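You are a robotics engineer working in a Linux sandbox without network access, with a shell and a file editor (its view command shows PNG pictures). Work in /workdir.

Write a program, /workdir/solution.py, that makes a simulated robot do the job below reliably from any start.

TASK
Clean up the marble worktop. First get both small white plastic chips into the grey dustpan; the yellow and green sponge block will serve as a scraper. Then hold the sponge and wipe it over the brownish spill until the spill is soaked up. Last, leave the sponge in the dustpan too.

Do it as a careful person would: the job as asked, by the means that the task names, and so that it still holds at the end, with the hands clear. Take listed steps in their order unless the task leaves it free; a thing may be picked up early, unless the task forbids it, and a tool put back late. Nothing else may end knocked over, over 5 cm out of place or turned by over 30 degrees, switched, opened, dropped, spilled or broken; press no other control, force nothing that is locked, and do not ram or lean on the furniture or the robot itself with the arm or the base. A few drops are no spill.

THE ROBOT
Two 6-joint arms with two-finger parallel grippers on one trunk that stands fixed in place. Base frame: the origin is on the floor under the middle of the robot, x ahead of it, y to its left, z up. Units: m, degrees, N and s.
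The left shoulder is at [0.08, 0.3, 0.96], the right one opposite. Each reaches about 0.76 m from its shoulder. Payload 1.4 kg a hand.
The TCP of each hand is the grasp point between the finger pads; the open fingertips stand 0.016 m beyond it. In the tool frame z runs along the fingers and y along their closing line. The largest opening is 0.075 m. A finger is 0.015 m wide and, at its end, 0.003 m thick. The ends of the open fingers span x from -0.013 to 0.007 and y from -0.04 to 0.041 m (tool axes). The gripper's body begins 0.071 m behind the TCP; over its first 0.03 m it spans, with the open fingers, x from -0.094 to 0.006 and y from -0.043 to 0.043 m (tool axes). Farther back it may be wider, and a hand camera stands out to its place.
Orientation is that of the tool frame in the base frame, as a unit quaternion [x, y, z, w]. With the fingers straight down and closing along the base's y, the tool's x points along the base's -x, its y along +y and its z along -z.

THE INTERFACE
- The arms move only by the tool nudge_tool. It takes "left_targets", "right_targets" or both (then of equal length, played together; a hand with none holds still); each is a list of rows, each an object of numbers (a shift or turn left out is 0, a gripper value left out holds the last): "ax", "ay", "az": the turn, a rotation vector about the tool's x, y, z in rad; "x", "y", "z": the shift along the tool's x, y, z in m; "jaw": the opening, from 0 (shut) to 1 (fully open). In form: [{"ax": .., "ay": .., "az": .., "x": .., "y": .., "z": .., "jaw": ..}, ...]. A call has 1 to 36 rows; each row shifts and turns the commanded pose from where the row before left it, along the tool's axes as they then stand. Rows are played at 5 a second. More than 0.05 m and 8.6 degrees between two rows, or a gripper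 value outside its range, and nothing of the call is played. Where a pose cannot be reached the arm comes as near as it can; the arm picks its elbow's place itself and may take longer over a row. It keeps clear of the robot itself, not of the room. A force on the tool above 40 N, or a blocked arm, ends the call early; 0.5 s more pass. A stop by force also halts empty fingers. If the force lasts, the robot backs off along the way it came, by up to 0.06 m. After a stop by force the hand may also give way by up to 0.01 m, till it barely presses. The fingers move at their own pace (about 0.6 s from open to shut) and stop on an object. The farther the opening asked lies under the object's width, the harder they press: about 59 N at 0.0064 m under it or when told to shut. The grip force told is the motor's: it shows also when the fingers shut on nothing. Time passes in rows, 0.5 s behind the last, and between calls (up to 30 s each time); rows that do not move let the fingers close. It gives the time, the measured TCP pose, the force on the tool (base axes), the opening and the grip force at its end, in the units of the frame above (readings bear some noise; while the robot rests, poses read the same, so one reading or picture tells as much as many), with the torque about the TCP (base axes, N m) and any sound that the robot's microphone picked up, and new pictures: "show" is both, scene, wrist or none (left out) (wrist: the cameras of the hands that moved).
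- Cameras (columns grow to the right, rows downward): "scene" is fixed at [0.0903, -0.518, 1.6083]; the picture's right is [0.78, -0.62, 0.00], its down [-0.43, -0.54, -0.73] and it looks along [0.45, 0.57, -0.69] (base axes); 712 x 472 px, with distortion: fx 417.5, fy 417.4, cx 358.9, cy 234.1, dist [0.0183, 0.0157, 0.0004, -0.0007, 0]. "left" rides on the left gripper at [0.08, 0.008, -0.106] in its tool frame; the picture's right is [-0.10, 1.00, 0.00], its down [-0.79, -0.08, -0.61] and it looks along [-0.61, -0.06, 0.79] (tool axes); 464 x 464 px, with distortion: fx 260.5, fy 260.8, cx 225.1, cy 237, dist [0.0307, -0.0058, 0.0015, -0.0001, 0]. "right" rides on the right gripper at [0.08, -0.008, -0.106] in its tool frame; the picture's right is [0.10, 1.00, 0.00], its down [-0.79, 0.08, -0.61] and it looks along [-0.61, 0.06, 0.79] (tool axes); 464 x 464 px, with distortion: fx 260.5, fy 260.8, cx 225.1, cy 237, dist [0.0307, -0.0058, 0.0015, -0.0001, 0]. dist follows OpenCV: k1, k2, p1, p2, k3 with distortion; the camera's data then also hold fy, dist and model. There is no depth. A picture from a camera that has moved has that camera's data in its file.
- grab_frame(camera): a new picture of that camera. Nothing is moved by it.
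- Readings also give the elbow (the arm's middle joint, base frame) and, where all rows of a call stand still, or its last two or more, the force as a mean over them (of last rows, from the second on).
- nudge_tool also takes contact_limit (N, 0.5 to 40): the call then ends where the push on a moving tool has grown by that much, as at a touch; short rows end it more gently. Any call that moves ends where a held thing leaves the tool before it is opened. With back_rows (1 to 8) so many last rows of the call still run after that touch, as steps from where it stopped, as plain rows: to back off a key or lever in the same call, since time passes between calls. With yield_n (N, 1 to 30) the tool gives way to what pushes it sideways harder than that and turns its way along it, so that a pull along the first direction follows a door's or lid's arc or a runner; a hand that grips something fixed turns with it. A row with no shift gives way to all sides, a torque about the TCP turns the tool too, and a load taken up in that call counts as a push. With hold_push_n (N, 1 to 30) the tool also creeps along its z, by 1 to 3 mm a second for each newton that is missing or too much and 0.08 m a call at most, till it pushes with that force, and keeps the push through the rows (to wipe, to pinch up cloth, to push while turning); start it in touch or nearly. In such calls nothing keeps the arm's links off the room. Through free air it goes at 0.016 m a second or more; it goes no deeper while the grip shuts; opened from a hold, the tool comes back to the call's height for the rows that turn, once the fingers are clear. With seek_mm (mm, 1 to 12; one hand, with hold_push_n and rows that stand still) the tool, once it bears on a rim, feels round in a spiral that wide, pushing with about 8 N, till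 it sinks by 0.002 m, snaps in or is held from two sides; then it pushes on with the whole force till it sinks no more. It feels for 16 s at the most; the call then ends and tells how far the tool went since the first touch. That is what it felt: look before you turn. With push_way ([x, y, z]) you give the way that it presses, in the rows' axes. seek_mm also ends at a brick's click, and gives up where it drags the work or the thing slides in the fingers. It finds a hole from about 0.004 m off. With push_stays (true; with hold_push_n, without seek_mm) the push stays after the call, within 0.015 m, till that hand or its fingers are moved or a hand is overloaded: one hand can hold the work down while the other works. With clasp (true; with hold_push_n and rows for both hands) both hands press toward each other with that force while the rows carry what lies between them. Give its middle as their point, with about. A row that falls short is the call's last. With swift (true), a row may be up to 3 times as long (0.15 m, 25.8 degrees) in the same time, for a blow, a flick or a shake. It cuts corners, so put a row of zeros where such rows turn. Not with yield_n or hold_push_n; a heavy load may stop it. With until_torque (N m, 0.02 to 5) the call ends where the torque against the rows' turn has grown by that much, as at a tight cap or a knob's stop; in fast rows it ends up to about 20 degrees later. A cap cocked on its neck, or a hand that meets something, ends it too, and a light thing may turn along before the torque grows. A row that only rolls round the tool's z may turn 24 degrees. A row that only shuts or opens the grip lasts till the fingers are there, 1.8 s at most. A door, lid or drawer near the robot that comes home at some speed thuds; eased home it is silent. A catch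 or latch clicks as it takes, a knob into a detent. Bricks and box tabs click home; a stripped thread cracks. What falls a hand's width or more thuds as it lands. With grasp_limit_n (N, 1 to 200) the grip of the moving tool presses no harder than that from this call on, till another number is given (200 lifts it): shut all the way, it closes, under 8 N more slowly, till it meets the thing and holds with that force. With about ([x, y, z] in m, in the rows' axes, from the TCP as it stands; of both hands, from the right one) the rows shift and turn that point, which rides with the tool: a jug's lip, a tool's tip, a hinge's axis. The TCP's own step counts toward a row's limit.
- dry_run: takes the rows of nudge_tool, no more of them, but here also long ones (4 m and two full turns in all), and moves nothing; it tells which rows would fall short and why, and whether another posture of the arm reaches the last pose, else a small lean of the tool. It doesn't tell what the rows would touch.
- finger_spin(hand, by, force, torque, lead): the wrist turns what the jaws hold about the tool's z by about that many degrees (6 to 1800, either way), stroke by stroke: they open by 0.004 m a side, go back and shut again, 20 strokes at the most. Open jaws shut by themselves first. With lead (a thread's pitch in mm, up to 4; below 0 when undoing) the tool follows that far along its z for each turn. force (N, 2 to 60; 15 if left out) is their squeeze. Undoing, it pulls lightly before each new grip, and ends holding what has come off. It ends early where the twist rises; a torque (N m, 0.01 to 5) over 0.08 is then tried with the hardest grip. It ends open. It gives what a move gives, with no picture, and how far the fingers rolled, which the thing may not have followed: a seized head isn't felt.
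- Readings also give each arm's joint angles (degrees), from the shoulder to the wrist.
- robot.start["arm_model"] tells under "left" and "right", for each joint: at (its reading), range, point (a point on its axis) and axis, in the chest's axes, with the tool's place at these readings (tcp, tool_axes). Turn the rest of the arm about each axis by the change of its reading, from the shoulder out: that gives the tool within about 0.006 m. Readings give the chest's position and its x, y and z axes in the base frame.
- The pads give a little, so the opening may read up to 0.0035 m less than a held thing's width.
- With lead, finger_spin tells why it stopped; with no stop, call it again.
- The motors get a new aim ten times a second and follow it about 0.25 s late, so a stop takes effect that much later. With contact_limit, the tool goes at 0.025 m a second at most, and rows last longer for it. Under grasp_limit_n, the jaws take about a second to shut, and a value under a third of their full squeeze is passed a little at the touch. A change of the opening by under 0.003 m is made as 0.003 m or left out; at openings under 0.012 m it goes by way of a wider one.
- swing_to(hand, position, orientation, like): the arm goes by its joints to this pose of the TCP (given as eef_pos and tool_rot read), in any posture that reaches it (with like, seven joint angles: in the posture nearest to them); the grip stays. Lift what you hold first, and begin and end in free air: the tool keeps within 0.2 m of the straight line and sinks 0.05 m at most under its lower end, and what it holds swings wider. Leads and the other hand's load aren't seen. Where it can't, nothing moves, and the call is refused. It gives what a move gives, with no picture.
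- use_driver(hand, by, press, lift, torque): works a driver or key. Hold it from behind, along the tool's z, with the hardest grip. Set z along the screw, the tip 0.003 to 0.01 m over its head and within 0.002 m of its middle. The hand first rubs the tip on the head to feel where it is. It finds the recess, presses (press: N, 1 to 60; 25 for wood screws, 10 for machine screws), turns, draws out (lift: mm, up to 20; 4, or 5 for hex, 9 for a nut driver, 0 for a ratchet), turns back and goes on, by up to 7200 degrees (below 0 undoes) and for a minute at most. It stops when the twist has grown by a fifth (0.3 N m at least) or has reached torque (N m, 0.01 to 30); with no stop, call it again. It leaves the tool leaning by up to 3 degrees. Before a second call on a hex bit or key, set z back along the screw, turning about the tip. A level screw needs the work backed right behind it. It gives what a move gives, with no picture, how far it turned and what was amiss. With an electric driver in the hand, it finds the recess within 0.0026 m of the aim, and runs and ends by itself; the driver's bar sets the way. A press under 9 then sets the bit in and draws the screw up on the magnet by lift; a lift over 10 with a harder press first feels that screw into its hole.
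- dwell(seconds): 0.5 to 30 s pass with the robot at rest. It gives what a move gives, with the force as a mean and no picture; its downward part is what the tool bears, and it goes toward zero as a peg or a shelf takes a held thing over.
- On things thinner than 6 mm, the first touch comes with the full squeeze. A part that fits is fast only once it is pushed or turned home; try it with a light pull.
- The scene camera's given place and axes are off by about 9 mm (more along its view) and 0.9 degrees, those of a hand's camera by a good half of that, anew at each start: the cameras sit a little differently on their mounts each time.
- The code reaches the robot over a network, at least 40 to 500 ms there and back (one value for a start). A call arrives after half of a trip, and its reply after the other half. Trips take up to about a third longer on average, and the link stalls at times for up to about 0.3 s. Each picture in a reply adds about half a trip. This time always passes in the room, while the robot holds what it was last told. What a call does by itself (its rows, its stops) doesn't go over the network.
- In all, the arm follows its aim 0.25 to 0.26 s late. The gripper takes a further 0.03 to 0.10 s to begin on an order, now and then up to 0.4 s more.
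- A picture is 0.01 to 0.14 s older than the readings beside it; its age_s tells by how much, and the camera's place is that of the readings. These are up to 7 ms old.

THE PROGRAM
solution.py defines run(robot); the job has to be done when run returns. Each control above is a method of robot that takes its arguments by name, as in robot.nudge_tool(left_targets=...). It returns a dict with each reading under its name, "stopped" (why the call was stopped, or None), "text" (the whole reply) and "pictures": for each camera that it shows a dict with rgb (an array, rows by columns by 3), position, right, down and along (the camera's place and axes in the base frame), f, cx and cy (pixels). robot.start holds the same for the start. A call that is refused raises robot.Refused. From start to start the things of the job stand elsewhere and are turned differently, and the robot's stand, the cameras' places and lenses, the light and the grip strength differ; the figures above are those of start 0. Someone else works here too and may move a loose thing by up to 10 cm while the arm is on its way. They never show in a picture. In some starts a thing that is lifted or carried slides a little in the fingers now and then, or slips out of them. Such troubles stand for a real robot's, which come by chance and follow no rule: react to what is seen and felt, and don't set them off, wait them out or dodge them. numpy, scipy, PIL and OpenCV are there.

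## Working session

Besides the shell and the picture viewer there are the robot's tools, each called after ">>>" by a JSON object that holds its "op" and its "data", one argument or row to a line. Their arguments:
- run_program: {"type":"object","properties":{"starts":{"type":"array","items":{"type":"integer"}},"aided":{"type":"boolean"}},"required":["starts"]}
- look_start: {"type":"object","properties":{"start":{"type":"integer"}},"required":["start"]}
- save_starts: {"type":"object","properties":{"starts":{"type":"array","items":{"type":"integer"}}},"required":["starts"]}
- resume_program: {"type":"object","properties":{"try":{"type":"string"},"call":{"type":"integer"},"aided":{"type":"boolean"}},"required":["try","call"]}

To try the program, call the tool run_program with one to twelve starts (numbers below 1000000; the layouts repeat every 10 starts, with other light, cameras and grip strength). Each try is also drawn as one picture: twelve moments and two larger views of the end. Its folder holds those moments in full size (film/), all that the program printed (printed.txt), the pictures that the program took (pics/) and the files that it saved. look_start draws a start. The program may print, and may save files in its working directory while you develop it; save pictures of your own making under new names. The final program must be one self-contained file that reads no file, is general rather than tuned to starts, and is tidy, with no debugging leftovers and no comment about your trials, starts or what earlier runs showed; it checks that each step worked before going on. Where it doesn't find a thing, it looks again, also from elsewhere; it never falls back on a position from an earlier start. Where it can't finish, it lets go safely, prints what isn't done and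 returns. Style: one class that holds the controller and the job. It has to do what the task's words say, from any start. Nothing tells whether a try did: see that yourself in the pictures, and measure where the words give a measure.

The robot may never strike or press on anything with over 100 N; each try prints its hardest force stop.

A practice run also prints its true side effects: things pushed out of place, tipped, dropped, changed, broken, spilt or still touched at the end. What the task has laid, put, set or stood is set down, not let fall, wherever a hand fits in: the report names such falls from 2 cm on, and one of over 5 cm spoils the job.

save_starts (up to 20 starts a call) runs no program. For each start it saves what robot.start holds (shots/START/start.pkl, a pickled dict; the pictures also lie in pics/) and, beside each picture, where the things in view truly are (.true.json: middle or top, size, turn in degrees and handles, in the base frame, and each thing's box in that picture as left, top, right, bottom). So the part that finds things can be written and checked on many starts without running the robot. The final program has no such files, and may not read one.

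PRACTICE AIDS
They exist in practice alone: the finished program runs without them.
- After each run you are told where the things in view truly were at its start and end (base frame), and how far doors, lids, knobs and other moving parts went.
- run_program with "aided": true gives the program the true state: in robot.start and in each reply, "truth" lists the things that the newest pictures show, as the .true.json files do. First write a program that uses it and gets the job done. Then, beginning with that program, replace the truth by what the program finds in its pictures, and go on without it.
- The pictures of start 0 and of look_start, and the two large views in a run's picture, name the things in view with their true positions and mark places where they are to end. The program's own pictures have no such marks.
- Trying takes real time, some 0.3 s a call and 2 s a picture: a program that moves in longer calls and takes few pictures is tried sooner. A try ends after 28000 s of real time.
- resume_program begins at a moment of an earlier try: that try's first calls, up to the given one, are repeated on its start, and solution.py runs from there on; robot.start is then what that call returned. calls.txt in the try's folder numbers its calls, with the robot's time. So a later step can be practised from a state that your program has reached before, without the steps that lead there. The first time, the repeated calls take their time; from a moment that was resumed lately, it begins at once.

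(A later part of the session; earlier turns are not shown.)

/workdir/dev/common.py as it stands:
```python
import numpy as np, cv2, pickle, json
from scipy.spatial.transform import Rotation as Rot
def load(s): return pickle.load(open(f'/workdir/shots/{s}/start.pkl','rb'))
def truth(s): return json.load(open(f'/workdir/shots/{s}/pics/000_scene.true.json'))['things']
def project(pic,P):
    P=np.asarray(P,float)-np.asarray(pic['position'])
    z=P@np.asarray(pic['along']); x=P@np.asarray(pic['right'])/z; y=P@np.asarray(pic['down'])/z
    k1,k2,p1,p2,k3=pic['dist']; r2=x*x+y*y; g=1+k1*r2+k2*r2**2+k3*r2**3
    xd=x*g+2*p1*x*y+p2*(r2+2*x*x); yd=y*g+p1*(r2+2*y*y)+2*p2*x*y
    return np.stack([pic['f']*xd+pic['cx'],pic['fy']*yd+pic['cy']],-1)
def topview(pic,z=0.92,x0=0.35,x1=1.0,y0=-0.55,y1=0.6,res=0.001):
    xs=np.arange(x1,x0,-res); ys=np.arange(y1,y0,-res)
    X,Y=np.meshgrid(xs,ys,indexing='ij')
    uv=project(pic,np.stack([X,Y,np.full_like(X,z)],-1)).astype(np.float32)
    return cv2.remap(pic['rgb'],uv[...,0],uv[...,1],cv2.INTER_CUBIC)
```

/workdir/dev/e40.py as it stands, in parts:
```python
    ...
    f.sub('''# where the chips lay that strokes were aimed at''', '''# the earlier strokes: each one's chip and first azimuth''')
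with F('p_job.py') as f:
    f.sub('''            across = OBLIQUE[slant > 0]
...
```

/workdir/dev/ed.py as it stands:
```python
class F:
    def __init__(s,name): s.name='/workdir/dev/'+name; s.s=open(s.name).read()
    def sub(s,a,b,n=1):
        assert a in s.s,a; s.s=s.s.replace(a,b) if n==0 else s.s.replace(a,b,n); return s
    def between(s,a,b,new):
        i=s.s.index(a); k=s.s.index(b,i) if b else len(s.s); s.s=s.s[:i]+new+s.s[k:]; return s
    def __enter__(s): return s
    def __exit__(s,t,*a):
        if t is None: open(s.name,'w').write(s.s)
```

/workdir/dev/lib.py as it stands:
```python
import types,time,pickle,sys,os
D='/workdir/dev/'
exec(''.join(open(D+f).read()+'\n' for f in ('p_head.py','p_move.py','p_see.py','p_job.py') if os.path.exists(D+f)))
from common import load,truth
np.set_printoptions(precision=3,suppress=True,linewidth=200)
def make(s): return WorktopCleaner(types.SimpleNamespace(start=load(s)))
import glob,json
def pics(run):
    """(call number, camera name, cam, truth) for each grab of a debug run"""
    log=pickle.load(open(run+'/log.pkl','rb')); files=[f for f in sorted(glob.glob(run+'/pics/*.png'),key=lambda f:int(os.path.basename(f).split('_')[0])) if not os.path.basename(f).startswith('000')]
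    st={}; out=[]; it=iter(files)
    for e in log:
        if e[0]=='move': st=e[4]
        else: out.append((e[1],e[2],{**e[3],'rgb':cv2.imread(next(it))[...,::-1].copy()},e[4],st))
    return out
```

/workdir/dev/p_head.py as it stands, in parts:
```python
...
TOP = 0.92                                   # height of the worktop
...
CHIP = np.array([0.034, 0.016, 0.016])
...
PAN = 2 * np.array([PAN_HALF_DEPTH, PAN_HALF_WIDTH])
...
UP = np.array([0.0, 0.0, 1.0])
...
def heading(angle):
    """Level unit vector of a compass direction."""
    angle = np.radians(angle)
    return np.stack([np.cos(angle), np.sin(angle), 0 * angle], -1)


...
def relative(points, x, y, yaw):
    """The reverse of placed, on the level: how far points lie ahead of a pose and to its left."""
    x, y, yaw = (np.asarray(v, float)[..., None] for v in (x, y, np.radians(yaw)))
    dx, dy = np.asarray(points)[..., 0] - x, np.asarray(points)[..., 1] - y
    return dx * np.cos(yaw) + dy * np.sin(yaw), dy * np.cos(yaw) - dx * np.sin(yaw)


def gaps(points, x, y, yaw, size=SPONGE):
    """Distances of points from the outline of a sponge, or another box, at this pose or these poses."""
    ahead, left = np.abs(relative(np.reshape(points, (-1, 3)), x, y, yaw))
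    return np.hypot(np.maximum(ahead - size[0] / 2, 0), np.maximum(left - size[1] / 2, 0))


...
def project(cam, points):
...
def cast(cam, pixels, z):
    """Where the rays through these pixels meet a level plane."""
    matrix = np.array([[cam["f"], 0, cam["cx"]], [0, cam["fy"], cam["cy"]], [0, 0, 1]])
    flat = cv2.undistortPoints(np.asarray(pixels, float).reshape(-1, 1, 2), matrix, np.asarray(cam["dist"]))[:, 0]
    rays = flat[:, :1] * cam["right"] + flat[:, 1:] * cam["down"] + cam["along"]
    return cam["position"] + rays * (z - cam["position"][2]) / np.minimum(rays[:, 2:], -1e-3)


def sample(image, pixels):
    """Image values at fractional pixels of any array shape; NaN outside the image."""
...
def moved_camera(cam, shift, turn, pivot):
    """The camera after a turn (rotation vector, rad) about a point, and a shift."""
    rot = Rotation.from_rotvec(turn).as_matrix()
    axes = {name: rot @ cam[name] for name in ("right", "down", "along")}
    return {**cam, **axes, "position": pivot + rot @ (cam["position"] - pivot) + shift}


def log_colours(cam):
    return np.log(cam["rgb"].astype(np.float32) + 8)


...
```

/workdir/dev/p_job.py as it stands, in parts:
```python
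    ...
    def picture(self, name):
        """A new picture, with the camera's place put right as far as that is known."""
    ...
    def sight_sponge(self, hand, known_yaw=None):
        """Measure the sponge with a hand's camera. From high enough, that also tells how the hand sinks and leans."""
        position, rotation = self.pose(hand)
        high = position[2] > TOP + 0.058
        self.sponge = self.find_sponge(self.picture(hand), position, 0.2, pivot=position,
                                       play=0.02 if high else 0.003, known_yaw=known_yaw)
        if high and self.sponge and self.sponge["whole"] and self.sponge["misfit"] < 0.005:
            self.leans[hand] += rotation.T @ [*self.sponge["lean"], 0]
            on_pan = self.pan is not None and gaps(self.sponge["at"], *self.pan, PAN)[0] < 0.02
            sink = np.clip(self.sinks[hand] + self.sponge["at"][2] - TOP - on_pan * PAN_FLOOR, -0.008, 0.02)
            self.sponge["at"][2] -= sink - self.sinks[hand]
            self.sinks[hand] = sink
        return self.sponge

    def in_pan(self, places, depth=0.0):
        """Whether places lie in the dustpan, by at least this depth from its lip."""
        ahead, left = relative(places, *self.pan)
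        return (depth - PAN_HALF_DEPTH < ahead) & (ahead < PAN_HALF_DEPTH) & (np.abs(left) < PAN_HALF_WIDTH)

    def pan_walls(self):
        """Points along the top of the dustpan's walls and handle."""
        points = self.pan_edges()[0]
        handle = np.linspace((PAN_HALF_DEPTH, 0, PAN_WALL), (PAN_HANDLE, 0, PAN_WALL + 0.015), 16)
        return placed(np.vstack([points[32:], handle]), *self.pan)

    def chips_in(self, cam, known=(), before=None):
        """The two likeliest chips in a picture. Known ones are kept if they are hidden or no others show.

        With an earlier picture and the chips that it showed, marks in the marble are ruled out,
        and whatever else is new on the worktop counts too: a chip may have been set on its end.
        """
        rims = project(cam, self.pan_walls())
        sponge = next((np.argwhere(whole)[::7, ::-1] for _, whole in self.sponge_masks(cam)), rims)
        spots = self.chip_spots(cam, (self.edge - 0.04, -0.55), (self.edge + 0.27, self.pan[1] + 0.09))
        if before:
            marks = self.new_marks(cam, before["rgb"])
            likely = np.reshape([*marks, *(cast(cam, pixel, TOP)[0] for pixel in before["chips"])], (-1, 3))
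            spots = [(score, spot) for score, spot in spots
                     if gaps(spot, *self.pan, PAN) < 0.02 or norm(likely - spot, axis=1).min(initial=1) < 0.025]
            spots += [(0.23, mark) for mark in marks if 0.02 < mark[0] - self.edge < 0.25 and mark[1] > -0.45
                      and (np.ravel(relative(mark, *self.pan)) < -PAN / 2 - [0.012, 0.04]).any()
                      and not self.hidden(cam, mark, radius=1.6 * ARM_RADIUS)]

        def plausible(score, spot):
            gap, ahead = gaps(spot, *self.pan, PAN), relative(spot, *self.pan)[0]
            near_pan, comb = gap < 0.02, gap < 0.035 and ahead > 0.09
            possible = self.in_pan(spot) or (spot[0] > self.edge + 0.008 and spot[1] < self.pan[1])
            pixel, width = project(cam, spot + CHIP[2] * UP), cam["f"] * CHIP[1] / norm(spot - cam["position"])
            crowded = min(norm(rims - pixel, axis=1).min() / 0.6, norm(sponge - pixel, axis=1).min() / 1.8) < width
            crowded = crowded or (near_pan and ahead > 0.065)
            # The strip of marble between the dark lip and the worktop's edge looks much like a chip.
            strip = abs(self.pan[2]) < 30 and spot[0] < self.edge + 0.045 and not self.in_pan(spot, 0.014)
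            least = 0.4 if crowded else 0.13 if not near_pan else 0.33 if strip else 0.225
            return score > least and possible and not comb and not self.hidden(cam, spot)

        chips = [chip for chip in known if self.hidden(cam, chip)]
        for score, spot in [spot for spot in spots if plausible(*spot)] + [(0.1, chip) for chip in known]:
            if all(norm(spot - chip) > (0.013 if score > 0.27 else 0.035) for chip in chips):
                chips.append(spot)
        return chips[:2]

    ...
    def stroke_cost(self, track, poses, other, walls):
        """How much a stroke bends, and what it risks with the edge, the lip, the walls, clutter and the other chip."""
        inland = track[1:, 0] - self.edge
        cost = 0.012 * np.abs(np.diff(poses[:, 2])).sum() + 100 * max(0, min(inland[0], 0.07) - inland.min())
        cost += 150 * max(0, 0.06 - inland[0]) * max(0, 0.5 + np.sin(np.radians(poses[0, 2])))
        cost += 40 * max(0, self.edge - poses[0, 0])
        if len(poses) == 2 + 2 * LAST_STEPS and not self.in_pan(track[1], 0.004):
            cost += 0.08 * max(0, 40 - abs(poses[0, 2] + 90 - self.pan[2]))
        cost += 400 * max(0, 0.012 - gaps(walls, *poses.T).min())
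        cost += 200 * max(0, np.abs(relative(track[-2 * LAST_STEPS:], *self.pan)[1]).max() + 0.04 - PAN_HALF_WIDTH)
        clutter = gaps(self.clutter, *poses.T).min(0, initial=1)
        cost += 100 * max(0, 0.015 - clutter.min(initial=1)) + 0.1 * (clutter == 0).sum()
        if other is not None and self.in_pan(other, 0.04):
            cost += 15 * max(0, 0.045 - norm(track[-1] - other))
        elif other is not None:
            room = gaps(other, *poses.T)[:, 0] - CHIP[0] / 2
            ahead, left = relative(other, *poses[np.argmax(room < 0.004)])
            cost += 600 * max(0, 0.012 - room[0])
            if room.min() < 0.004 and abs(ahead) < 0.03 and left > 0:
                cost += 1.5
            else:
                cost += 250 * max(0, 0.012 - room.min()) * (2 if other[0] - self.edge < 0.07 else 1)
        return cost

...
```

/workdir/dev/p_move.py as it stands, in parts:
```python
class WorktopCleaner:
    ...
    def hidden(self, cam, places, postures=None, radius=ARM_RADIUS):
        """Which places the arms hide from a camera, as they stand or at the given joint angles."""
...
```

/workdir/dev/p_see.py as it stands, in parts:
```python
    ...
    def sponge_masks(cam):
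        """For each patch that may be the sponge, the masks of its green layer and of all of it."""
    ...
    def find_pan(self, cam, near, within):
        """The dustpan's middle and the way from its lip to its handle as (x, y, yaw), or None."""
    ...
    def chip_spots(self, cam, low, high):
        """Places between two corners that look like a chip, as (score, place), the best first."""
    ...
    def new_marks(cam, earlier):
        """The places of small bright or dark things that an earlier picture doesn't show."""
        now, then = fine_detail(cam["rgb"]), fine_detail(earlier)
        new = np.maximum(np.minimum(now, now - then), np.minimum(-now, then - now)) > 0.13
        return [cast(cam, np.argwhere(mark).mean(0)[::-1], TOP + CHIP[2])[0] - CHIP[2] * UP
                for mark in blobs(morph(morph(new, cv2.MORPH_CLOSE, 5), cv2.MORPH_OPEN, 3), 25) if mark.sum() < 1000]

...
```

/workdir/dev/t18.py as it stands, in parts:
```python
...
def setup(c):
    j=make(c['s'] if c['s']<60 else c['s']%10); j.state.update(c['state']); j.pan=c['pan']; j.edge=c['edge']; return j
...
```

```bash
cd /workdir/dev && time python3 cases.py 037 040 && mv cases.pkl cases_3.pkl && cat > t32.py <<'E'
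from t18 import *
def one(c):
    j=setup(c); cam=c['cam']; out=[]
    sp=j.chip_spots(cam,(j.edge-0.04,-0.55),(j.edge+0.27,j.pan[1]+0.09))
    g=log_colours(cam).min(2)
    rims = project(cam, j.pan_walls())
    sponge = next((np.argwhere(whole)[::7, ::-1] for _, whole in j.sponge_masks(cam)), rims)
    marks=j.new_marks(cam,c['before']['rgb']) if c['before'] else None
    for s,p in sp:
        if s<0.13 or j.hidden(cam,p): continue
        if not (j.in_pan(p) or (p[0]>j.edge+0.008 and p[1]<j.pan[1])): continue
        d=min([norm(p-t) for t in c['chips']]+[1]); a,l=np.ravel(relative(p,*j.pan))
        pixel, width = project(cam, p + CHIP[2] * UP), cam["f"] * CHIP[1] / norm(p - cam["position"])
        new=None
        if marks is not None:
            likely=np.reshape([*marks,*(cast(cam,px,TOP)[0] for px in c['before']['chips'])],(-1,3)); new=norm(likely-p,axis=1).min(initial=1)
        br=np.sort(sample(g,project(cam,p+CHIP[2]*UP+np.array([(a,b,0) for a in range(-6,7,3) for b in range(-6,7,3)])/1000)))[-10:].mean()
        out.append(dict(k='T' if d<0.014 else 'D' if d<0.03 else 'F',s=float(s),d=d,ins=a+0.11,l=l,gap=gaps(p,*j.pan,PAN)[0],x=p[0]-j.edge,y=p[1],yaw=j.pan[2],rim=norm(rims-pixel,axis=1).min()/width,sp=norm(sponge-pixel,axis=1).min()/width,new=new,br=float(br),run=c['run'],n=c['n'],nt=len(c['chips'])))
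    return out
with Pool(2) as p: R=sum(p.map(one,sum((pickle.load(open(f'cases_{k}.pkl','rb')) for k in ('new','old','3')),[])),[])
pickle.dump(R,open('spots.pkl','wb')); print(len(R))
E
time python3 t32.py
cat > t33.py <<'E'
import pickle,numpy as np
R=pickle.load(open('spots.pkl','rb'))
def show(title,f,n=8):
    r=[x for x in R if f(x)]
    print('==',title)
    for k,sg in (('T',1),('F',-1)):
        q=sorted([x for x in r if x['k']==k],key=lambda x:sg*x['s'])
        print(k,len(q),' '.join('%.2f'%x['s'] for x in q[:25]))
        for x in q[:n]: print('    ',' '.join(f"{a}={b:.3f}" if isinstance(b,(float,np.floating)) else f"{a}={b}" for a,b in x.items() if a not in('k','d')))
show('open, not new',lambda x:x['gap']>=0.02 and x['new'] is not None and x['new']>=0.025 and x['sp']>1.8,5)
show('near sponge',lambda x:x['gap']>=0.02 and x['sp']<=1.8,5)
show('lip zone turned',lambda x:x['gap']<0.02 and x['ins']<0.014 and abs(x['yaw'])>30 and x['rim']>0.6 and x['sp']>1.8,8)
show('lip zone home',lambda x:x['gap']<0.02 and x['ins']<0.014 and abs(x['yaw'])<30 and x['rim']>0.6 and x['sp']>1.8,3)
E
python3 t33.py
```

```text
183
1713
== open, not new
T 2 0.48 0.49
     s=0.478 ins=-0.024 l=0.054 gap=0.024 x=0.046 y=-0.020 yaw=86.750 rim=4.534 sp=15.563 new=0.027 br=5.344 run=040_start88 n=172 nt=2
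     s=0.488 ins=-0.028 l=0.062 gap=0.028 x=0.038 y=-0.023 yaw=86.750 rim=4.163 sp=15.345 new=0.026 br=5.365 run=040_start88 n=205 nt=2
F 6 0.21 0.18 0.15 0.15 0.14 0.14
     s=0.206 ins=0.248 l=-0.076 gap=0.028 x=0.258 y=-0.056 yaw=-1.250 rim=0.382 sp=31.806 new=0.027 br=4.649 run=015_start8 n=250 nt=2
     s=0.185 ins=-0.200 l=-0.026 gap=0.200 x=0.112 y=-0.283 yaw=86.750 rim=10.610 sp=15.597 new=0.031 br=5.140 run=020_start33 n=142 nt=2
     s=0.153 ins=0.252 l=-0.055 gap=0.032 x=0.260 y=-0.087 yaw=-4.000 rim=0.770 sp=29.795 new=0.081 br=5.204 run=016_start12 n=262 nt=2
     s=0.152 ins=-0.298 l=-0.119 gap=0.298 x=0.226 y=-0.429 yaw=90.500 rim=18.849 sp=10.105 new=0.065 br=5.012 run=019_start19 n=192 nt=2
     s=0.135 ins=0.248 l=-0.006 gap=0.028 x=0.259 y=-0.037 yaw=-4.000 rim=0.523 sp=27.242 new=0.127 br=5.181 run=016_start12 n=262 nt=2
== near sponge
T 7 0.32 0.32 0.35 0.36 0.36 0.36 0.36
     s=0.317 ins=-0.029 l=0.062 gap=0.029 x=0.039 y=-0.024 yaw=86.750 rim=4.182 sp=0.575 new=0.013 br=5.101 run=040_start88 n=230 nt=2
     s=0.323 ins=-0.029 l=0.062 gap=0.029 x=0.039 y=-0.024 yaw=86.750 rim=4.182 sp=0.575 new=0.015 br=5.100 run=040_start88 n=229 nt=2
     s=0.352 ins=-0.233 l=-0.054 gap=0.233 x=0.054 y=-0.360 yaw=75.500 rim=11.175 sp=1.351 new=0.011 br=5.343 run=040_start81 n=198 nt=2
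     s=0.358 ins=-0.233 l=-0.054 gap=0.233 x=0.054 y=-0.360 yaw=75.500 rim=11.177 sp=1.423 new=0.011 br=5.343 run=040_start81 n=175 nt=2
     s=0.358 ins=-0.240 l=-0.061 gap=0.240 x=0.054 y=-0.360 yaw=74.000 rim=11.411 sp=1.537 new=0.011 br=5.346 run=040_start81 n=246 nt=2
F 0 
== lip zone turned
T 19 0.26 0.28 0.30 0.30 0.32 0.37 0.45 0.47 0.48 0.48 0.49 0.49 0.49 0.50 0.50 0.50 0.50 0.50 0.50
     s=0.260 ins=-0.016 l=0.038 gap=0.016 x=0.067 y=-0.078 yaw=86.000 rim=5.163 sp=16.237 new=0.004 br=5.336 run=029_start43 n=197 nt=2
     s=0.282 ins=-0.002 l=-0.001 gap=0.002 x=0.056 y=-0.130 yaw=77.750 rim=6.399 sp=6.399 new=0.005 br=5.414 run=037_start79 n=210 nt=2
     s=0.297 ins=-0.003 l=0.025 gap=0.003 x=0.032 y=-0.120 yaw=77.500 rim=6.112 sp=25.045 new=0.005 br=5.501 run=040_start59 n=167 nt=2
     s=0.298 ins=-0.018 l=0.010 gap=0.018 x=0.050 y=-0.140 yaw=78.250 rim=5.489 sp=21.712 new=0.006 br=5.436 run=019_start39 n=176 nt=2
     s=0.318 ins=-0.018 l=0.040 gap=0.018 x=0.063 y=-0.035 yaw=89.250 rim=4.907 sp=16.647 new=0.021 br=5.572 run=040_start78 n=222 nt=2
     s=0.375 ins=0.009 l=0.030 gap=0.000 x=0.070 y=-0.107 yaw=90.000 rim=5.716 sp=12.988 new=0.023 br=5.382 run=040_start89 n=183 nt=2
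     s=0.450 ins=-0.013 l=0.014 gap=0.013 x=0.059 y=-0.123 yaw=84.250 rim=6.848 sp=11.255 new=0.015 br=5.451 run=037_start49 n=171 nt=2
     s=0.471 ins=-0.020 l=0.018 gap=0.020 x=0.066 y=-0.031 yaw=79.500 rim=6.695 sp=31.591 new=0.053 br=5.458 run=020_start49 n=209 nt=2
F 85 0.26 0.26 0.26 0.26 0.25 0.25 0.24 0.24 0.24 0.24 0.23 0.22 0.22 0.21 0.20 0.20 0.20 0.19 0.18 0.18 0.18 0.18 0.18 0.17 0.17
     s=0.262 ins=0.000 l=0.042 gap=0.000 x=0.021 y=-0.099 yaw=73.750 rim=4.383 sp=13.387 new=0.012 br=5.267 run=040_start81 n=270 nt=2
     s=0.261 ins=0.000 l=0.042 gap=0.000 x=0.021 y=-0.099 yaw=73.750 rim=4.387 sp=13.563 new=0.012 br=5.265 run=040_start81 n=372 nt=2
     s=0.256 ins=0.001 l=0.040 gap=0.000 x=0.021 y=-0.107 yaw=75.000 rim=4.485 sp=13.084 new=0.016 br=5.259 run=040_start81 n=222 nt=2
     s=0.256 ins=0.001 l=0.042 gap=0.000 x=0.021 y=-0.100 yaw=74.000 rim=4.373 sp=13.409 new=0.012 br=5.265 run=040_start81 n=246 nt=2
     s=0.255 ins=0.012 l=0.036 gap=0.000 x=0.028 y=-0.100 yaw=75.500 rim=4.425 sp=12.996 new=0.100 br=5.274 run=040_start81 n=175 nt=2
     s=0.254 ins=0.012 l=0.037 gap=0.000 x=0.028 y=-0.100 yaw=75.500 rim=4.412 sp=12.901 new=0.110 br=5.271 run=040_start81 n=198 nt=2
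     s=0.243 ins=0.001 l=0.041 gap=0.000 x=0.021 y=-0.111 yaw=75.750 rim=4.402 sp=36.444 new=None br=5.246 run=040_start81 n=98 nt=2
     s=0.241 ins=0.001 l=0.041 gap=0.000 x=0.021 y=-0.111 yaw=75.750 rim=4.384 sp=13.078 new=0.204 br=5.253 run=040_start81 n=152 nt=2
== lip zone home
T 0 
F 204 0.29 0.29 0.29 0.29 0.29 0.29 0.29 0.29 0.29 0.29 0.29 0.29 0.29 0.29 0.29 0.28 0.28 0.28 0.28 0.28 0.28 0.28 0.28 0.28 0.28
     s=0.295 ins=0.005 l=0.059 gap=0.000 x=0.020 y=0.008 yaw=1.000 rim=3.674 sp=28.053 new=0.057 br=5.322 run=040_start81 n=475 nt=2
     s=0.295 ins=0.002 l=0.086 gap=0.000 x=0.019 y=0.063 yaw=0.000 rim=2.346 sp=24.200 new=0.038 br=5.143 run=019_start22 n=277 nt=2
     s=0.293 ins=0.002 l=0.036 gap=0.000 x=0.019 y=0.013 yaw=0.000 rim=5.443 sp=27.577 new=0.082 br=5.118 run=019_start22 n=277 nt=2
real	0m22.745s
user	0m39.439s
sys	0m2.030s

real	1m58.666s
user	3m34.129s
sys	0m17.734s
```

```bash
cd /workdir/dev && cat > t34.py <<'E'
from t18 import *
R=pickle.load(open('spots.pkl','rb'))
C={(c['run'],c['n']):c for k in ('new','old','3') for c in pickle.load(open(f'cases_{k}.pkl','rb'))}
out=[]
for x in R:
    if x['s']<0.2 or x['k']=='D': continue
    c=C[x['run'],x['n']]; cam=c['cam']; g=log_colours(cam).min(2); p=np.array([x['x']+c['edge'],x['y'],TOP])
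    ring=(p+np.array([r*heading(a) for r in (0.035,0.05,0.07) for a in np.arange(0,360,10.)]))
    v=sample(g,project(cam,ring))
    x['loc']=x['br']-np.nanpercentile(v,85); out.append(x)
for title,f in (('lip',lambda x:x['gap']<0.02 and x['ins']<0.014),('open',lambda x:x['gap']>=0.02),('in',lambda x:x['gap']<0.02 and x['ins']>=0.014)):
    for k in 'TF':
        q=[x for x in out if f(x) and x['k']==k]
        if q: print(title,k,len(q),'loc',np.percentile([x['loc'] for x in q],[0,2,10,50,90,98,100]).round(2),'s',np.percentile([x['s'] for x in q],[0,2,10,50,90,98,100]).round(2))
for x in sorted([x for x in out if x['k']=='F' and x['ins']>=0.014],key=lambda x:-x['s'])[:14]: print(' '.join(f"{a}={b:.3f}" if isinstance(b,(float,np.floating)) else f"{a}={b}" for a,b in x.items() if a not in('k','br')))
print()
for x in sorted([x for x in out if x['k']=='T'],key=lambda x:x['loc'])[:8]: print(' '.join(f"{a}={b:.3f}" if isinstance(b,(float,np.floating)) else f"{a}={b}" for a,b in x.items() if a not in('k','d')))
E
python3 t34.py
```

```text
lip T 20 loc [0.07 0.11 0.21 0.26 0.28 0.29 0.29] s [0.2  0.22 0.28 0.48 0.5  0.5  0.5 ]
lip F 130 loc [0.01 0.03 0.04 0.27 0.32 0.34 0.39] s [0.2  0.2  0.21 0.25 0.29 0.29 0.29]
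open T 550 loc [0.01 0.05 0.12 0.27 0.31 0.34 0.36] s [0.21 0.27 0.37 0.49 0.5  0.5  0.51]
open F 3 loc [-0.09 -0.08 -0.06  0.07  0.2   0.23  0.24] s [0.2  0.2  0.2  0.21 0.22 0.22 0.22]
in T 535 loc [0.21 0.28 0.43 0.5  0.54 0.57 0.6 ] s [0.22 0.28 0.37 0.49 0.5  0.51 0.51]
in F 90 loc [-0.24 -0.2  -0.12 -0.03  0.07  0.11  0.15] s [0.2  0.2  0.21 0.24 0.29 0.3  0.31]
s=0.311 d=0.211 ins=0.208 l=-0.017 gap=0.000 x=0.222 y=0.019 yaw=-1.000 rim=0.834 sp=16.557 new=None run=037_start58 n=40 nt=2 loc=-0.017
s=0.303 d=0.106 ins=0.210 l=-0.037 gap=0.000 x=0.221 y=-0.113 yaw=-1.500 rim=0.852 sp=20.705 new=0.039 run=029_start69 n=305 nt=2 loc=-0.044
s=0.302 d=0.240 ins=0.216 l=-0.001 gap=0.000 x=0.233 y=-0.061 yaw=-0.500 rim=0.746 sp=15.172 new=None run=037_start71 n=36 nt=2 loc=-0.043
s=0.300 d=0.215 ins=0.220 l=-0.065 gap=0.000 x=0.236 y=-0.078 yaw=0.000 rim=0.945 sp=22.905 new=None run=040_start53 n=30 nt=2 loc=-0.053
s=0.298 d=0.184 ins=0.218 l=0.010 gap=0.000 x=0.235 y=-0.053 yaw=0.500 rim=0.830 sp=15.949 new=None run=029_start49 n=30 nt=2 loc=-0.059
s=0.295 d=0.184 ins=0.219 l=0.009 gap=0.000 x=0.235 y=-0.054 yaw=0.250 rim=0.793 sp=16.009 new=None run=037_start49 n=30 nt=2 loc=-0.057
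s=0.294 d=0.184 ins=0.218 l=0.009 gap=0.000 x=0.235 y=-0.054 yaw=0.500 rim=0.834 sp=15.973 new=None run=020_start49 n=30 nt=2 loc=-0.059
s=0.294 d=0.144 ins=0.211 l=-0.019 gap=0.000 x=0.226 y=-0.027 yaw=-1.500 rim=0.568 sp=13.626 new=None run=016_start14 n=30 nt=2 loc=0.035
s=0.292 d=0.106 ins=0.210 l=-0.037 gap=0.000 x=0.221 y=-0.113 yaw=-1.500 rim=0.852 sp=19.404 new=0.010 run=029_start69 n=261 nt=2 loc=-0.032
s=0.292 d=0.105 ins=0.215 l=-0.095 gap=0.000 x=0.229 y=-0.100 yaw=-0.250 rim=0.896 sp=26.216 new=None run=040_start55 n=30 nt=2 loc=0.072
s=0.288 d=0.093 ins=0.211 l=-0.019 gap=0.000 x=0.219 y=-0.048 yaw=-2.250 rim=0.779 sp=20.937 new=0.041 run=020_start37 n=307 nt=2 loc=0.002
s=0.288 d=0.093 ins=0.211 l=-0.019 gap=0.000 x=0.219 y=-0.048 yaw=-2.250 rim=0.779 sp=22.512 new=0.041 run=020_start37 n=350 nt=2 loc=0.007
s=0.286 d=0.336 ins=0.190 l=0.060 gap=0.000 x=0.203 y=0.050 yaw=0.250 rim=0.788 sp=19.650 new=None run=029_start36 n=34 nt=2 loc=-0.020
s=0.285 d=0.185 ins=0.206 l=0.016 gap=0.000 x=0.221 y=-0.048 yaw=0.250 rim=0.984 sp=17.516 new=None run=016_start29 n=30 nt=2 loc=-0.238

s=0.215 ins=-0.119 l=-0.166 gap=0.126 x=0.192 y=-0.275 yaw=77.000 rim=7.741 sp=11.759 new=0.002 br=5.490 run=020_start59 n=138 nt=2 loc=0.009
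s=0.220 ins=-0.118 l=-0.167 gap=0.126 x=0.192 y=-0.275 yaw=76.750 rim=7.733 sp=35.713 new=None br=5.489 run=020_start59 n=89 nt=2 loc=0.010
s=0.226 ins=-0.120 l=-0.167 gap=0.128 x=0.191 y=-0.276 yaw=77.000 rim=7.847 sp=35.800 new=None br=5.498 run=037_start59 n=92 nt=2 loc=0.021
s=0.229 ins=0.178 l=-0.209 gap=0.087 x=0.191 y=-0.276 yaw=-0.500 rim=6.043 sp=27.290 new=None br=5.482 run=037_start59 n=30 nt=2 loc=0.022
s=0.228 ins=0.178 l=-0.209 gap=0.087 x=0.191 y=-0.276 yaw=-0.500 rim=6.041 sp=27.408 new=None br=5.483 run=040_start59 n=30 nt=2 loc=0.023
s=0.245 ins=-0.119 l=-0.166 gap=0.127 x=0.191 y=-0.276 yaw=77.250 rim=7.765 sp=13.980 new=0.002 br=5.525 run=040_start59 n=143 nt=2 loc=0.023
s=0.228 ins=0.178 l=-0.209 gap=0.087 x=0.192 y=-0.275 yaw=-0.500 rim=6.041 sp=27.270 new=None br=5.484 run=020_start59 n=30 nt=2 loc=0.023
s=0.247 ins=-0.119 l=-0.166 gap=0.127 x=0.191 y=-0.276 yaw=77.250 rim=7.765 sp=35.640 new=None br=5.531 run=040_start59 n=89 nt=2 loc=0.024
```

```bash
cd /workdir/dev && cat >> t33.py <<'E'
print('#####')
show('near sponge in pan',lambda x:x['gap']<0.02 and x['sp']<=1.8 and x['rim']>0.6 and x['ins']<0.175,4)
show('home strip wide',lambda x:x['gap']<0.02 and x['ins']<0.014 and abs(x['yaw'])<30 and x['rim']>0.6 and x['x']>0.03,3)
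show('turned lip not wedge',lambda x:x['gap']<0.02 and x['ins']<0.014 and abs(x['yaw'])>30 and x['rim']>0.6 and x['x']>0.03,3)
show('inner',lambda x:x['gap']<0.02 and 0.014<=x['ins']<0.175 and x['rim']>0.6,4)
show('rims',lambda x:x['gap']<0.02 and x['ins']<0.175 and x['rim']<=0.6,4)
E
python3 t33.py | sed -n '/#####/,$p'
```

```text
#####
== near sponge in pan
T 4 0.18 0.20 0.33 0.36
     s=0.180 ins=0.109 l=-0.025 gap=0.000 x=0.112 y=-0.024 yaw=78.250 rim=5.464 sp=0.646 new=0.074 br=5.395 run=037_start51 n=202 nt=2
     s=0.202 ins=-0.008 l=0.055 gap=0.008 x=0.046 y=-0.003 yaw=86.750 rim=4.281 sp=0.593 new=0.062 br=5.097 run=040_start88 n=183 nt=2
     s=0.329 ins=0.106 l=-0.024 gap=0.000 x=0.110 y=-0.027 yaw=78.000 rim=5.557 sp=0.752 new=0.068 br=5.378 run=037_start51 n=175 nt=2
     s=0.360 ins=0.107 l=-0.029 gap=0.000 x=0.120 y=-0.031 yaw=75.000 rim=5.523 sp=0.373 new=0.067 br=5.358 run=020_start51 n=198 nt=2
F 0 
== home strip wide
T 0 
F 0 
== turned lip not wedge
T 19 0.20 0.26 0.28 0.30 0.30 0.32 0.37 0.45 0.47 0.48 0.48 0.49 0.49 0.50 0.50 0.50 0.50 0.50 0.50
     s=0.202 ins=-0.008 l=0.055 gap=0.008 x=0.046 y=-0.003 yaw=86.750 rim=4.281 sp=0.593 new=0.062 br=5.097 run=040_start88 n=183 nt=2
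     s=0.260 ins=-0.016 l=0.038 gap=0.016 x=0.067 y=-0.078 yaw=86.000 rim=5.163 sp=16.237 new=0.004 br=5.336 run=029_start43 n=197 nt=2
     s=0.282 ins=-0.002 l=-0.001 gap=0.002 x=0.056 y=-0.130 yaw=77.750 rim=6.399 sp=6.399 new=0.005 br=5.414 run=037_start79 n=210 nt=2
F 8 0.17 0.16 0.16 0.16 0.16 0.15 0.14 0.14
     s=0.173 ins=0.009 l=0.065 gap=0.000 x=0.030 y=-0.053 yaw=89.750 rim=2.620 sp=29.942 new=None br=5.165 run=016_start15 n=89 nt=2
     s=0.159 ins=0.006 l=0.066 gap=0.000 x=0.036 y=-0.069 yaw=86.500 rim=2.109 sp=16.787 new=0.178 br=5.229 run=016_start17 n=144 nt=2
     s=0.158 ins=0.005 l=0.067 gap=0.000 x=0.036 y=-0.069 yaw=86.500 rim=2.113 sp=16.731 new=0.134 br=5.231 run=016_start17 n=198 nt=2
== inner
T 527 0.15 0.18 0.22 0.22 0.24 0.24 0.25 0.27 0.28 0.28 0.28 0.28 0.28 0.28 0.28 0.28 0.28 0.29 0.29 0.29 0.29 0.29 0.29 0.29 0.29
     s=0.154 ins=0.137 l=-0.005 gap=0.000 x=0.155 y=-0.015 yaw=1.500 rim=5.441 sp=24.711 new=0.044 br=5.198 run=029_start45 n=308 nt=2
     s=0.180 ins=0.109 l=-0.025 gap=0.000 x=0.112 y=-0.024 yaw=78.250 rim=5.464 sp=0.646 new=0.074 br=5.395 run=037_start51 n=202 nt=2
     s=0.220 ins=0.116 l=0.011 gap=0.000 x=0.072 y=-0.002 yaw=77.750 rim=6.211 sp=4.767 new=0.005 br=5.524 run=040_start59 n=203 nt=2
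     s=0.223 ins=0.121 l=0.011 gap=0.000 x=0.072 y=-0.002 yaw=77.750 rim=5.956 sp=32.409 new=0.005 br=5.519 run=040_start59 n=191 nt=2
F 5 0.22 0.19 0.16 0.14 0.13
     s=0.221 ins=0.171 l=-0.057 gap=0.000 x=0.160 y=0.110 yaw=90.750 rim=0.895 sp=23.193 new=0.108 br=4.983 run=040_start55 n=167 nt=2
     s=0.189 ins=0.173 l=0.048 gap=0.000 x=0.055 y=0.111 yaw=90.750 rim=0.827 sp=29.512 new=0.063 br=5.003 run=040_start55 n=167 nt=2
     s=0.157 ins=0.171 l=-0.096 gap=0.000 x=0.199 y=0.111 yaw=90.750 rim=0.784 sp=20.845 new=0.142 br=4.908 run=040_start55 n=167 nt=2
     s=0.139 ins=0.065 l=-0.105 gap=0.000 x=0.078 y=-0.163 yaw=-1.000 rim=0.655 sp=12.298 new=None br=4.880 run=020_start41 n=50 nt=2
== rims
T 3 0.29 0.41 0.41
     s=0.290 ins=0.133 l=-0.138 gap=0.016 x=0.149 y=-0.147 yaw=-0.750 rim=0.201 sp=32.462 new=None br=5.063 run=015_start4 n=30 nt=2
     s=0.411 ins=0.158 l=0.110 gap=0.000 x=0.005 y=0.169 yaw=83.500 rim=0.252 sp=6.167 new=0.011 br=5.305 run=040_start68 n=189 nt=2
     s=0.412 ins=0.158 l=0.110 gap=0.000 x=0.005 y=0.169 yaw=83.500 rim=0.258 sp=32.166 new=0.084 br=5.302 run=040_start68 n=177 nt=2
F 14 0.27 0.26 0.24 0.23 0.22 0.21 0.18 0.18 0.18 0.18 0.17 0.17 0.14 0.13
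     s=0.266 ins=0.004 l=-0.106 gap=0.000 x=0.021 y=-0.118 yaw=0.250 rim=0.511 sp=31.915 new=None br=5.198 run=019_start26 n=30 nt=2
     s=0.264 ins=0.013 l=-0.119 gap=0.000 x=0.025 y=-0.128 yaw=-0.250 rim=0.578 sp=38.000 new=0.124 br=5.195 run=016_start17 n=532 nt=2
     s=0.240 ins=0.012 l=-0.118 gap=0.000 x=0.027 y=-0.126 yaw=-0.500 rim=0.551 sp=38.030 new=0.125 br=5.200 run=016_start17 n=403 nt=2
     s=0.229 ins=0.015 l=-0.113 gap=0.000 x=0.028 y=-0.165 yaw=-0.500 rim=0.315 sp=23.295 new=None br=5.202 run=040_start81 n=36 nt=2
```

```bash
cd /workdir/dev && cat > a21.py <<'E'
import sys; sys.path.insert(0,'/workdir/dev')
from lib import *
import re
ims=[]
for f in sorted(glob.glob('/workdir/runs/0[2-4]*_start*/dbg.txt')):
    run=os.path.dirname(f); txt=open(f).read()
    if not os.path.exists(run+'/log.pkl') or not os.path.exists(run+'/snaps.pkl'): continue
    log=pickle.load(open(run+'/log.pkl','rb')); hand={e[1] for e in log if e[0]=='pic' and e[2]=='right'}
    ns=[n for n in map(int,re.findall(r"\[(\d+)\] chips_in",txt)) if n in hand]
    if not ns: continue
    P={p[0]:p for p in pics(run)}; snaps=pickle.load(open(run+'/snaps.pkl','rb'))
    for n in ns:
        k=min((k for k,v in snaps.items() if v),key=lambda k:abs(k-n))
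        j=make(int(run.split('start')[1])%60); j.__dict__.update(pickle.loads(snaps[k])); j.state.update(P[n][4])
        m=max(q for q in P if q<n and P[q][1]=='scene'); sc=moved_camera(P[m][2],j.scene_error[:3],j.scene_error[3:],P[m][2]['position'])
        p=j.find_pan(sc,np.array([0.55,0.05,80]),0.15); j.pan=j.pan if p is None else p
        j.robot.grab_frame=lambda camera:{'pictures':{camera:P[n][2]}}
        cam=j.picture('right')
        sp=j.chip_spots(cam,(j.edge-0.04,-0.55),(j.edge+0.27,j.pan[1]+0.09))
        ch=[np.array(t['centre']) for t in P[n][3] if t['name']=='corner block']
        print(run[-11:],n,[(round(float(s),2),'T' if min([norm((p-c)[:2]) for c in ch]+[1])<0.025 else '',bool(j.in_pan(p))) for s,p in sp[:5]],len(ch))
        im=cam['rgb'].copy()
        for s,p in sp[:5]: cv2.circle(im,tuple(project(cam,p+CHIP[2]*UP).astype(int).tolist()),12,(255,0,0),1)
        ims.append(im)
ims=ims[-8:]
while len(ims)%4: ims.append(ims[0]*0)
cv2.imwrite('/tmp/v.png',np.vstack([np.hstack(ims[i:i+4]) for i in range(0,len(ims),4)])[...,::-1])
E
python3 a21.py
```

```text
020_start37 236 [(0.26, 'T', True), (0.25, 'T', True), (0.2, '', False), (0.06, '', False)] 2
020_start37 238 [(0.47, 'T', True), (0.27, 'T', True), (0.19, '', False), (0.12, '', False)] 2
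020_start37 240 [] 2
040_start53 208 [(0.42, 'T', True), (0.33, 'T', True), (0.24, '', False), (0.06, '', False), (0.06, '', False)] 2
040_start53 210 [(0.5, 'T', True), (0.33, 'T', True), (0.2, '', False), (0.19, '', False)] 2
040_start53 212 [] 2
040_start59 206 [(0.31, 'T', False), (0.26, '', True), (0.18, '', True), (0.15, '', True), (0.14, '', True)] 2
040_start59 208 [(0.45, 'T', False), (0.3, '', True), (0.27, '', True), (0.1, '', False), (0.07, '', False)] 2
040_start59 210 [] 2
040_start68 192 [(0.5, 'T', True), (0.24, '', False), (0.06, '', False), (0.05, '', False)] 2
040_start68 194 [(0.22, '', False), (0.12, '', False), (0.07, '', True)] 2
040_start68 196 [] 2
040_start88 186 [(0.44, '', True), (0.28, '', False), (0.12, '', True), (0.08, '', True), (0.06, '', True)] 2
040_start88 233 [(0.45, '', True), (0.11, '', True)] 2
```

View /tmp/v.png

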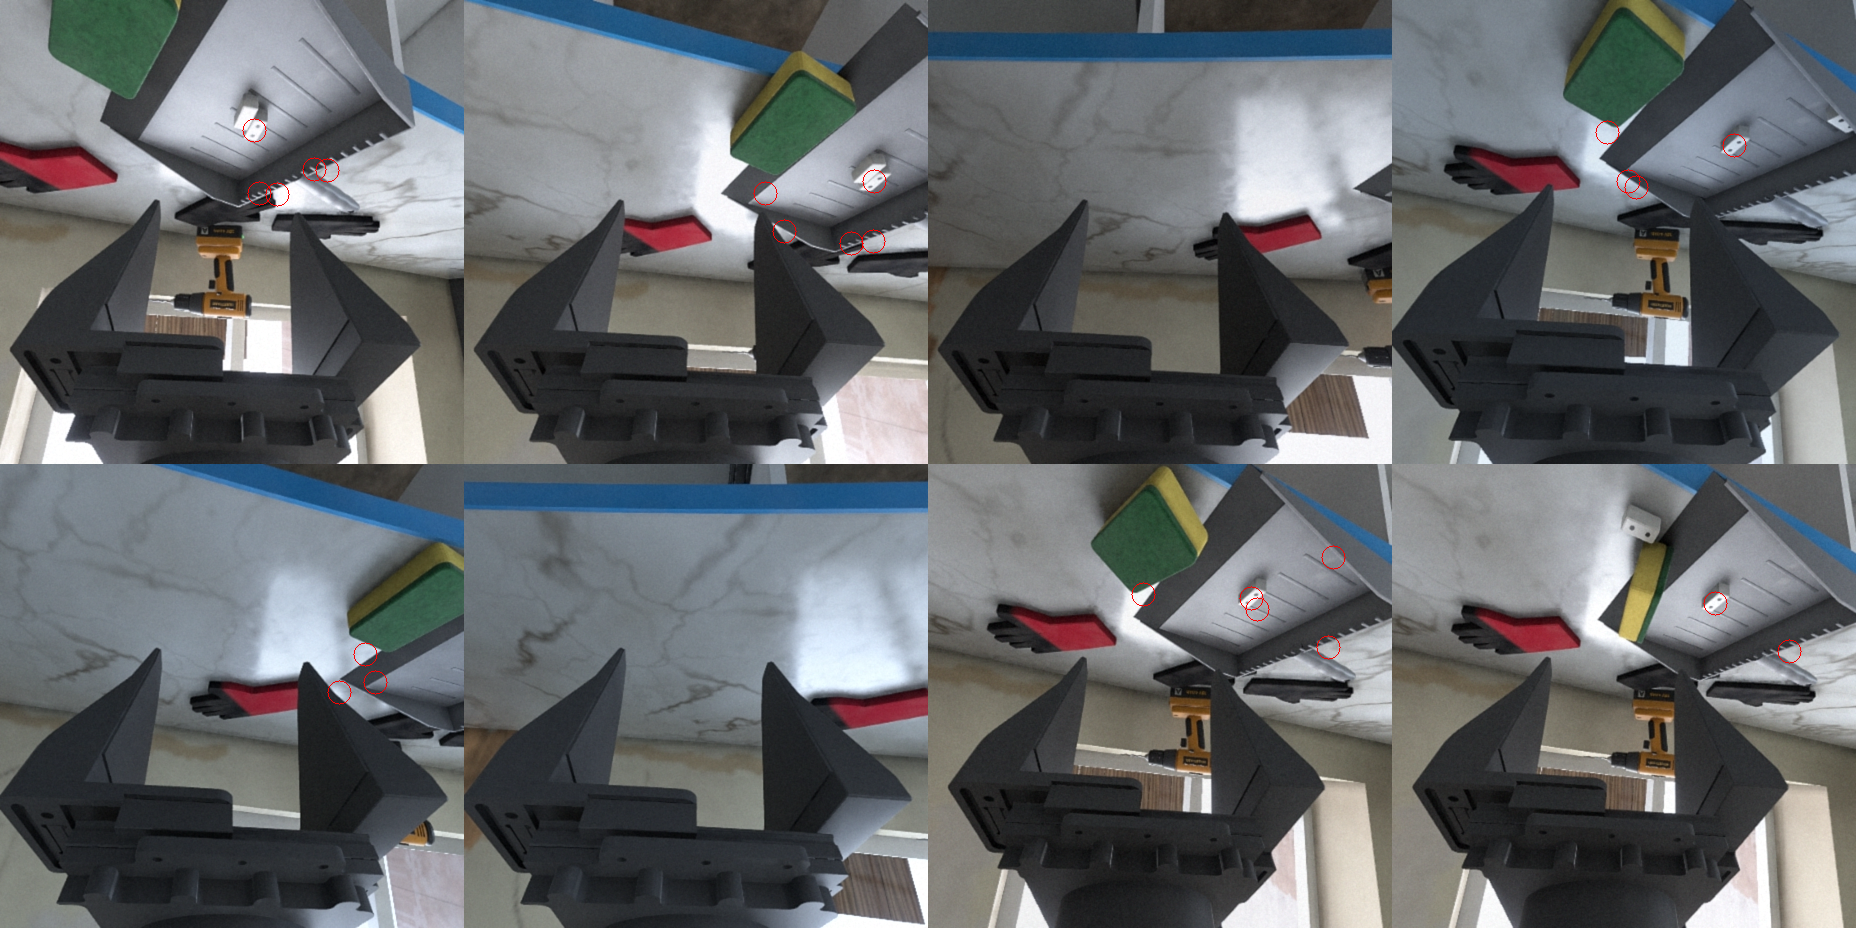

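```bash
cd /workdir/dev && cat > e41.py <<'E'
from ed import F
with F('p_job.py') as f:
    f.sub('''        sponge = next((np.argwhere(whole)[::7, ::-1] for _, whole in self.sponge_masks(cam)), rims)
''','')
    f.sub('''            spots = [(score, spot) for score, spot in spots
                     if gaps(spot, *self.pan, PAN) < 0.02 or norm(likely - spot, axis=1).min(initial=1) < 0.025]
''','''            spots = [(score, spot) for score, spot in spots if score > 0.25
                     or gaps(spot, *self.pan, PAN) < 0.02 or norm(likely - spot, axis=1).min(initial=1) < 0.025]
''')
    f.between('''            crowded = min(norm(rims''','''            return score > least''','''            crowded = norm(rims - pixel, axis=1).min() < 0.6 * width or (near_pan and ahead > 0.065)
            # The strip of marble between the dark lip and the worktop's edge looks much like a chip.
            strip = near_pan and spot[0] < self.edge + 0.03 and not self.in_pan(spot, 0.014)
            crowded = crowded or (strip and abs(self.pan[2]) < 30)
            least = 0.32 if crowded else 0.27 if strip else 0.2 if near_pan else 0.13
''')
    f.sub('''(0.013 if score > 0.27 else 0.035)''','''(0.013 if score > 0.2 else 0.035)''')
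    f.sub('''        if high and self.sponge and self.sponge["whole"] and self.sponge["misfit"] < 0.005:
            self.leans[hand] += rotation.T @ [*self.sponge["lean"], 0]
''','''        if high and self.sponge and self.sponge["whole"] and self.sponge["misfit"] < 0.005:
            lean = self.leans[hand] + rotation.T @ [*self.sponge["lean"], 0]
            if norm(lean) > 0.17:   # more than a hand leans: the sponge lies aslant on something
                return self.sponge
            self.leans[hand] = lean
''')
    f.sub('''"""How much a stroke bends, and what it risks with the edge, the lip, the walls, clutter and the other chip."""''',
          '''"""How much a stroke bends, and what it risks with the edge, lip, walls, clutter and the other chip."""''')
E
python3 e41.py; cat > t35.py <<'E'
from t18 import *
def one(c):
    j=setup(c); got=j.chips_in(c['cam'],(),c['before'])
    bad=[g for g in got if min([norm(g-t) for t in c['chips']]+[1])>0.02]
    dup=len(got)==2 and len(c['chips'])==2 and len({int(np.argmin([norm(g-t) for t in c['chips']])) for g in got})==1
    if bad or len(got)<len(c['chips']) or dup:
        return f"{c['run']} {c['n']} yaw {c['pan'][2]:.0f} n={len(got)}/{len(c['chips'])} dup={dup} false {[b[:2].round(3).tolist() for b in bad]} apart {norm(c['chips'][0]-c['chips'][-1]):.3f} true {[(np.ravel(relative(t,*j.pan))+[.11,0]).round(3).tolist()+[bool(j.hidden(c['cam'],t))] for t in c['chips']]}"
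with Pool(2) as p: print('\n'.join(filter(None,p.map(one,sum((pickle.load(open(f'cases_{k}.pkl','rb')) for k in ('new','old','3')),[])))))
E
python3 t35.py; grep -h "^mounts" /workdir/runs/0[234]*/dbg.txt | python3 -c "
import sys,re,numpy as np
v=[np.linalg.norm(np.array(m.split(','),float)) for l in sys.stdin for m in re.findall(r'array\(\[([^\]]*)\]',l.split('leans')[1].split('sinks')[0])]
print(np.percentile(v,[10,50,90,97,100]), np.sort(v)[-8:])"
```

```text
019_start19 144 yaw 90 n=1/2 dup=False false [] apart 0.062 true [[-0.097, -0.053, False], [-0.15, -0.086, True]]
020_start51 172 yaw 75 n=1/2 dup=False false [] apart 0.361 true [[0.111, 0.007, False], [-0.244, -0.057, False]]
020_start51 198 yaw 75 n=1/2 dup=False false [] apart 0.035 true [[0.11, 0.006, False], [0.103, -0.028, False]]
015_start4 30 yaw -1 n=1/2 dup=False false [] apart 0.135 true [[0.026, -0.218, False], [0.14, -0.147, False]]
015_start9 169 yaw 90 n=1/2 dup=False false [] apart 0.129 true [[0.193, -0.109, False], [0.121, -0.002, False]]
015_start9 243 yaw 1 n=1/2 dup=False false [] apart 0.128 true [[0.195, -0.106, False], [0.12, -0.002, False]]
016_start18 266 yaw -3 n=1/2 dup=False false [] apart 0.082 true [[0.078, 0.094, False], [0.119, 0.023, False]]
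016_start21 162 yaw 76 n=1/2 dup=False false [] apart 0.253 true [[-0.137, -0.118, False], [0.102, -0.037, False]]
037_start51 202 yaw 78 n=0/2 dup=False false [] apart 0.020 true [[0.12, -0.017, False], [0.102, -0.008, False]]
037_start54 313 yaw -4 n=1/2 dup=False false [] apart 0.125 true [[0.105, 0.042, False], [0.194, -0.047, False]]
037_start59 337 yaw -3 n=1/2 dup=False false [] apart 0.125 true [[0.119, -0.009, False], [0.01, -0.069, False]]
037_start59 380 yaw -4 n=1/2 dup=False false [] apart 0.125 true [[0.119, -0.009, False], [0.011, -0.07, False]]
040_start53 193 yaw 87 n=2/2 dup=True false [] apart 0.017 true [[0.129, -0.0, False], [0.113, 0.004, False]]
040_start53 205 yaw 87 n=2/2 dup=True false [] apart 0.017 true [[0.129, -0.0, False], [0.113, 0.004, False]]
040_start55 310 yaw 2 n=2/2 dup=True false [] apart 0.018 true [[0.114, 0.02, False], [0.123, 0.036, False]]
040_start88 470 yaw 3 n=1/2 dup=False false [] apart 0.113 true [[0.023, -0.05, False], [0.106, 0.027, False]]
040_start88 515 yaw 3 n=1/2 dup=False false [] apart 0.113 true [[0.023, -0.05, False], [0.106, 0.027, False]]
[ 0.          3.13430135  6.38835155 11.85146793 22.54136063] [10.11636086 11.11985778 11.59755733 12.02791428 12.12793676 15.37417175
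 16.69841567 22.54136063]
```

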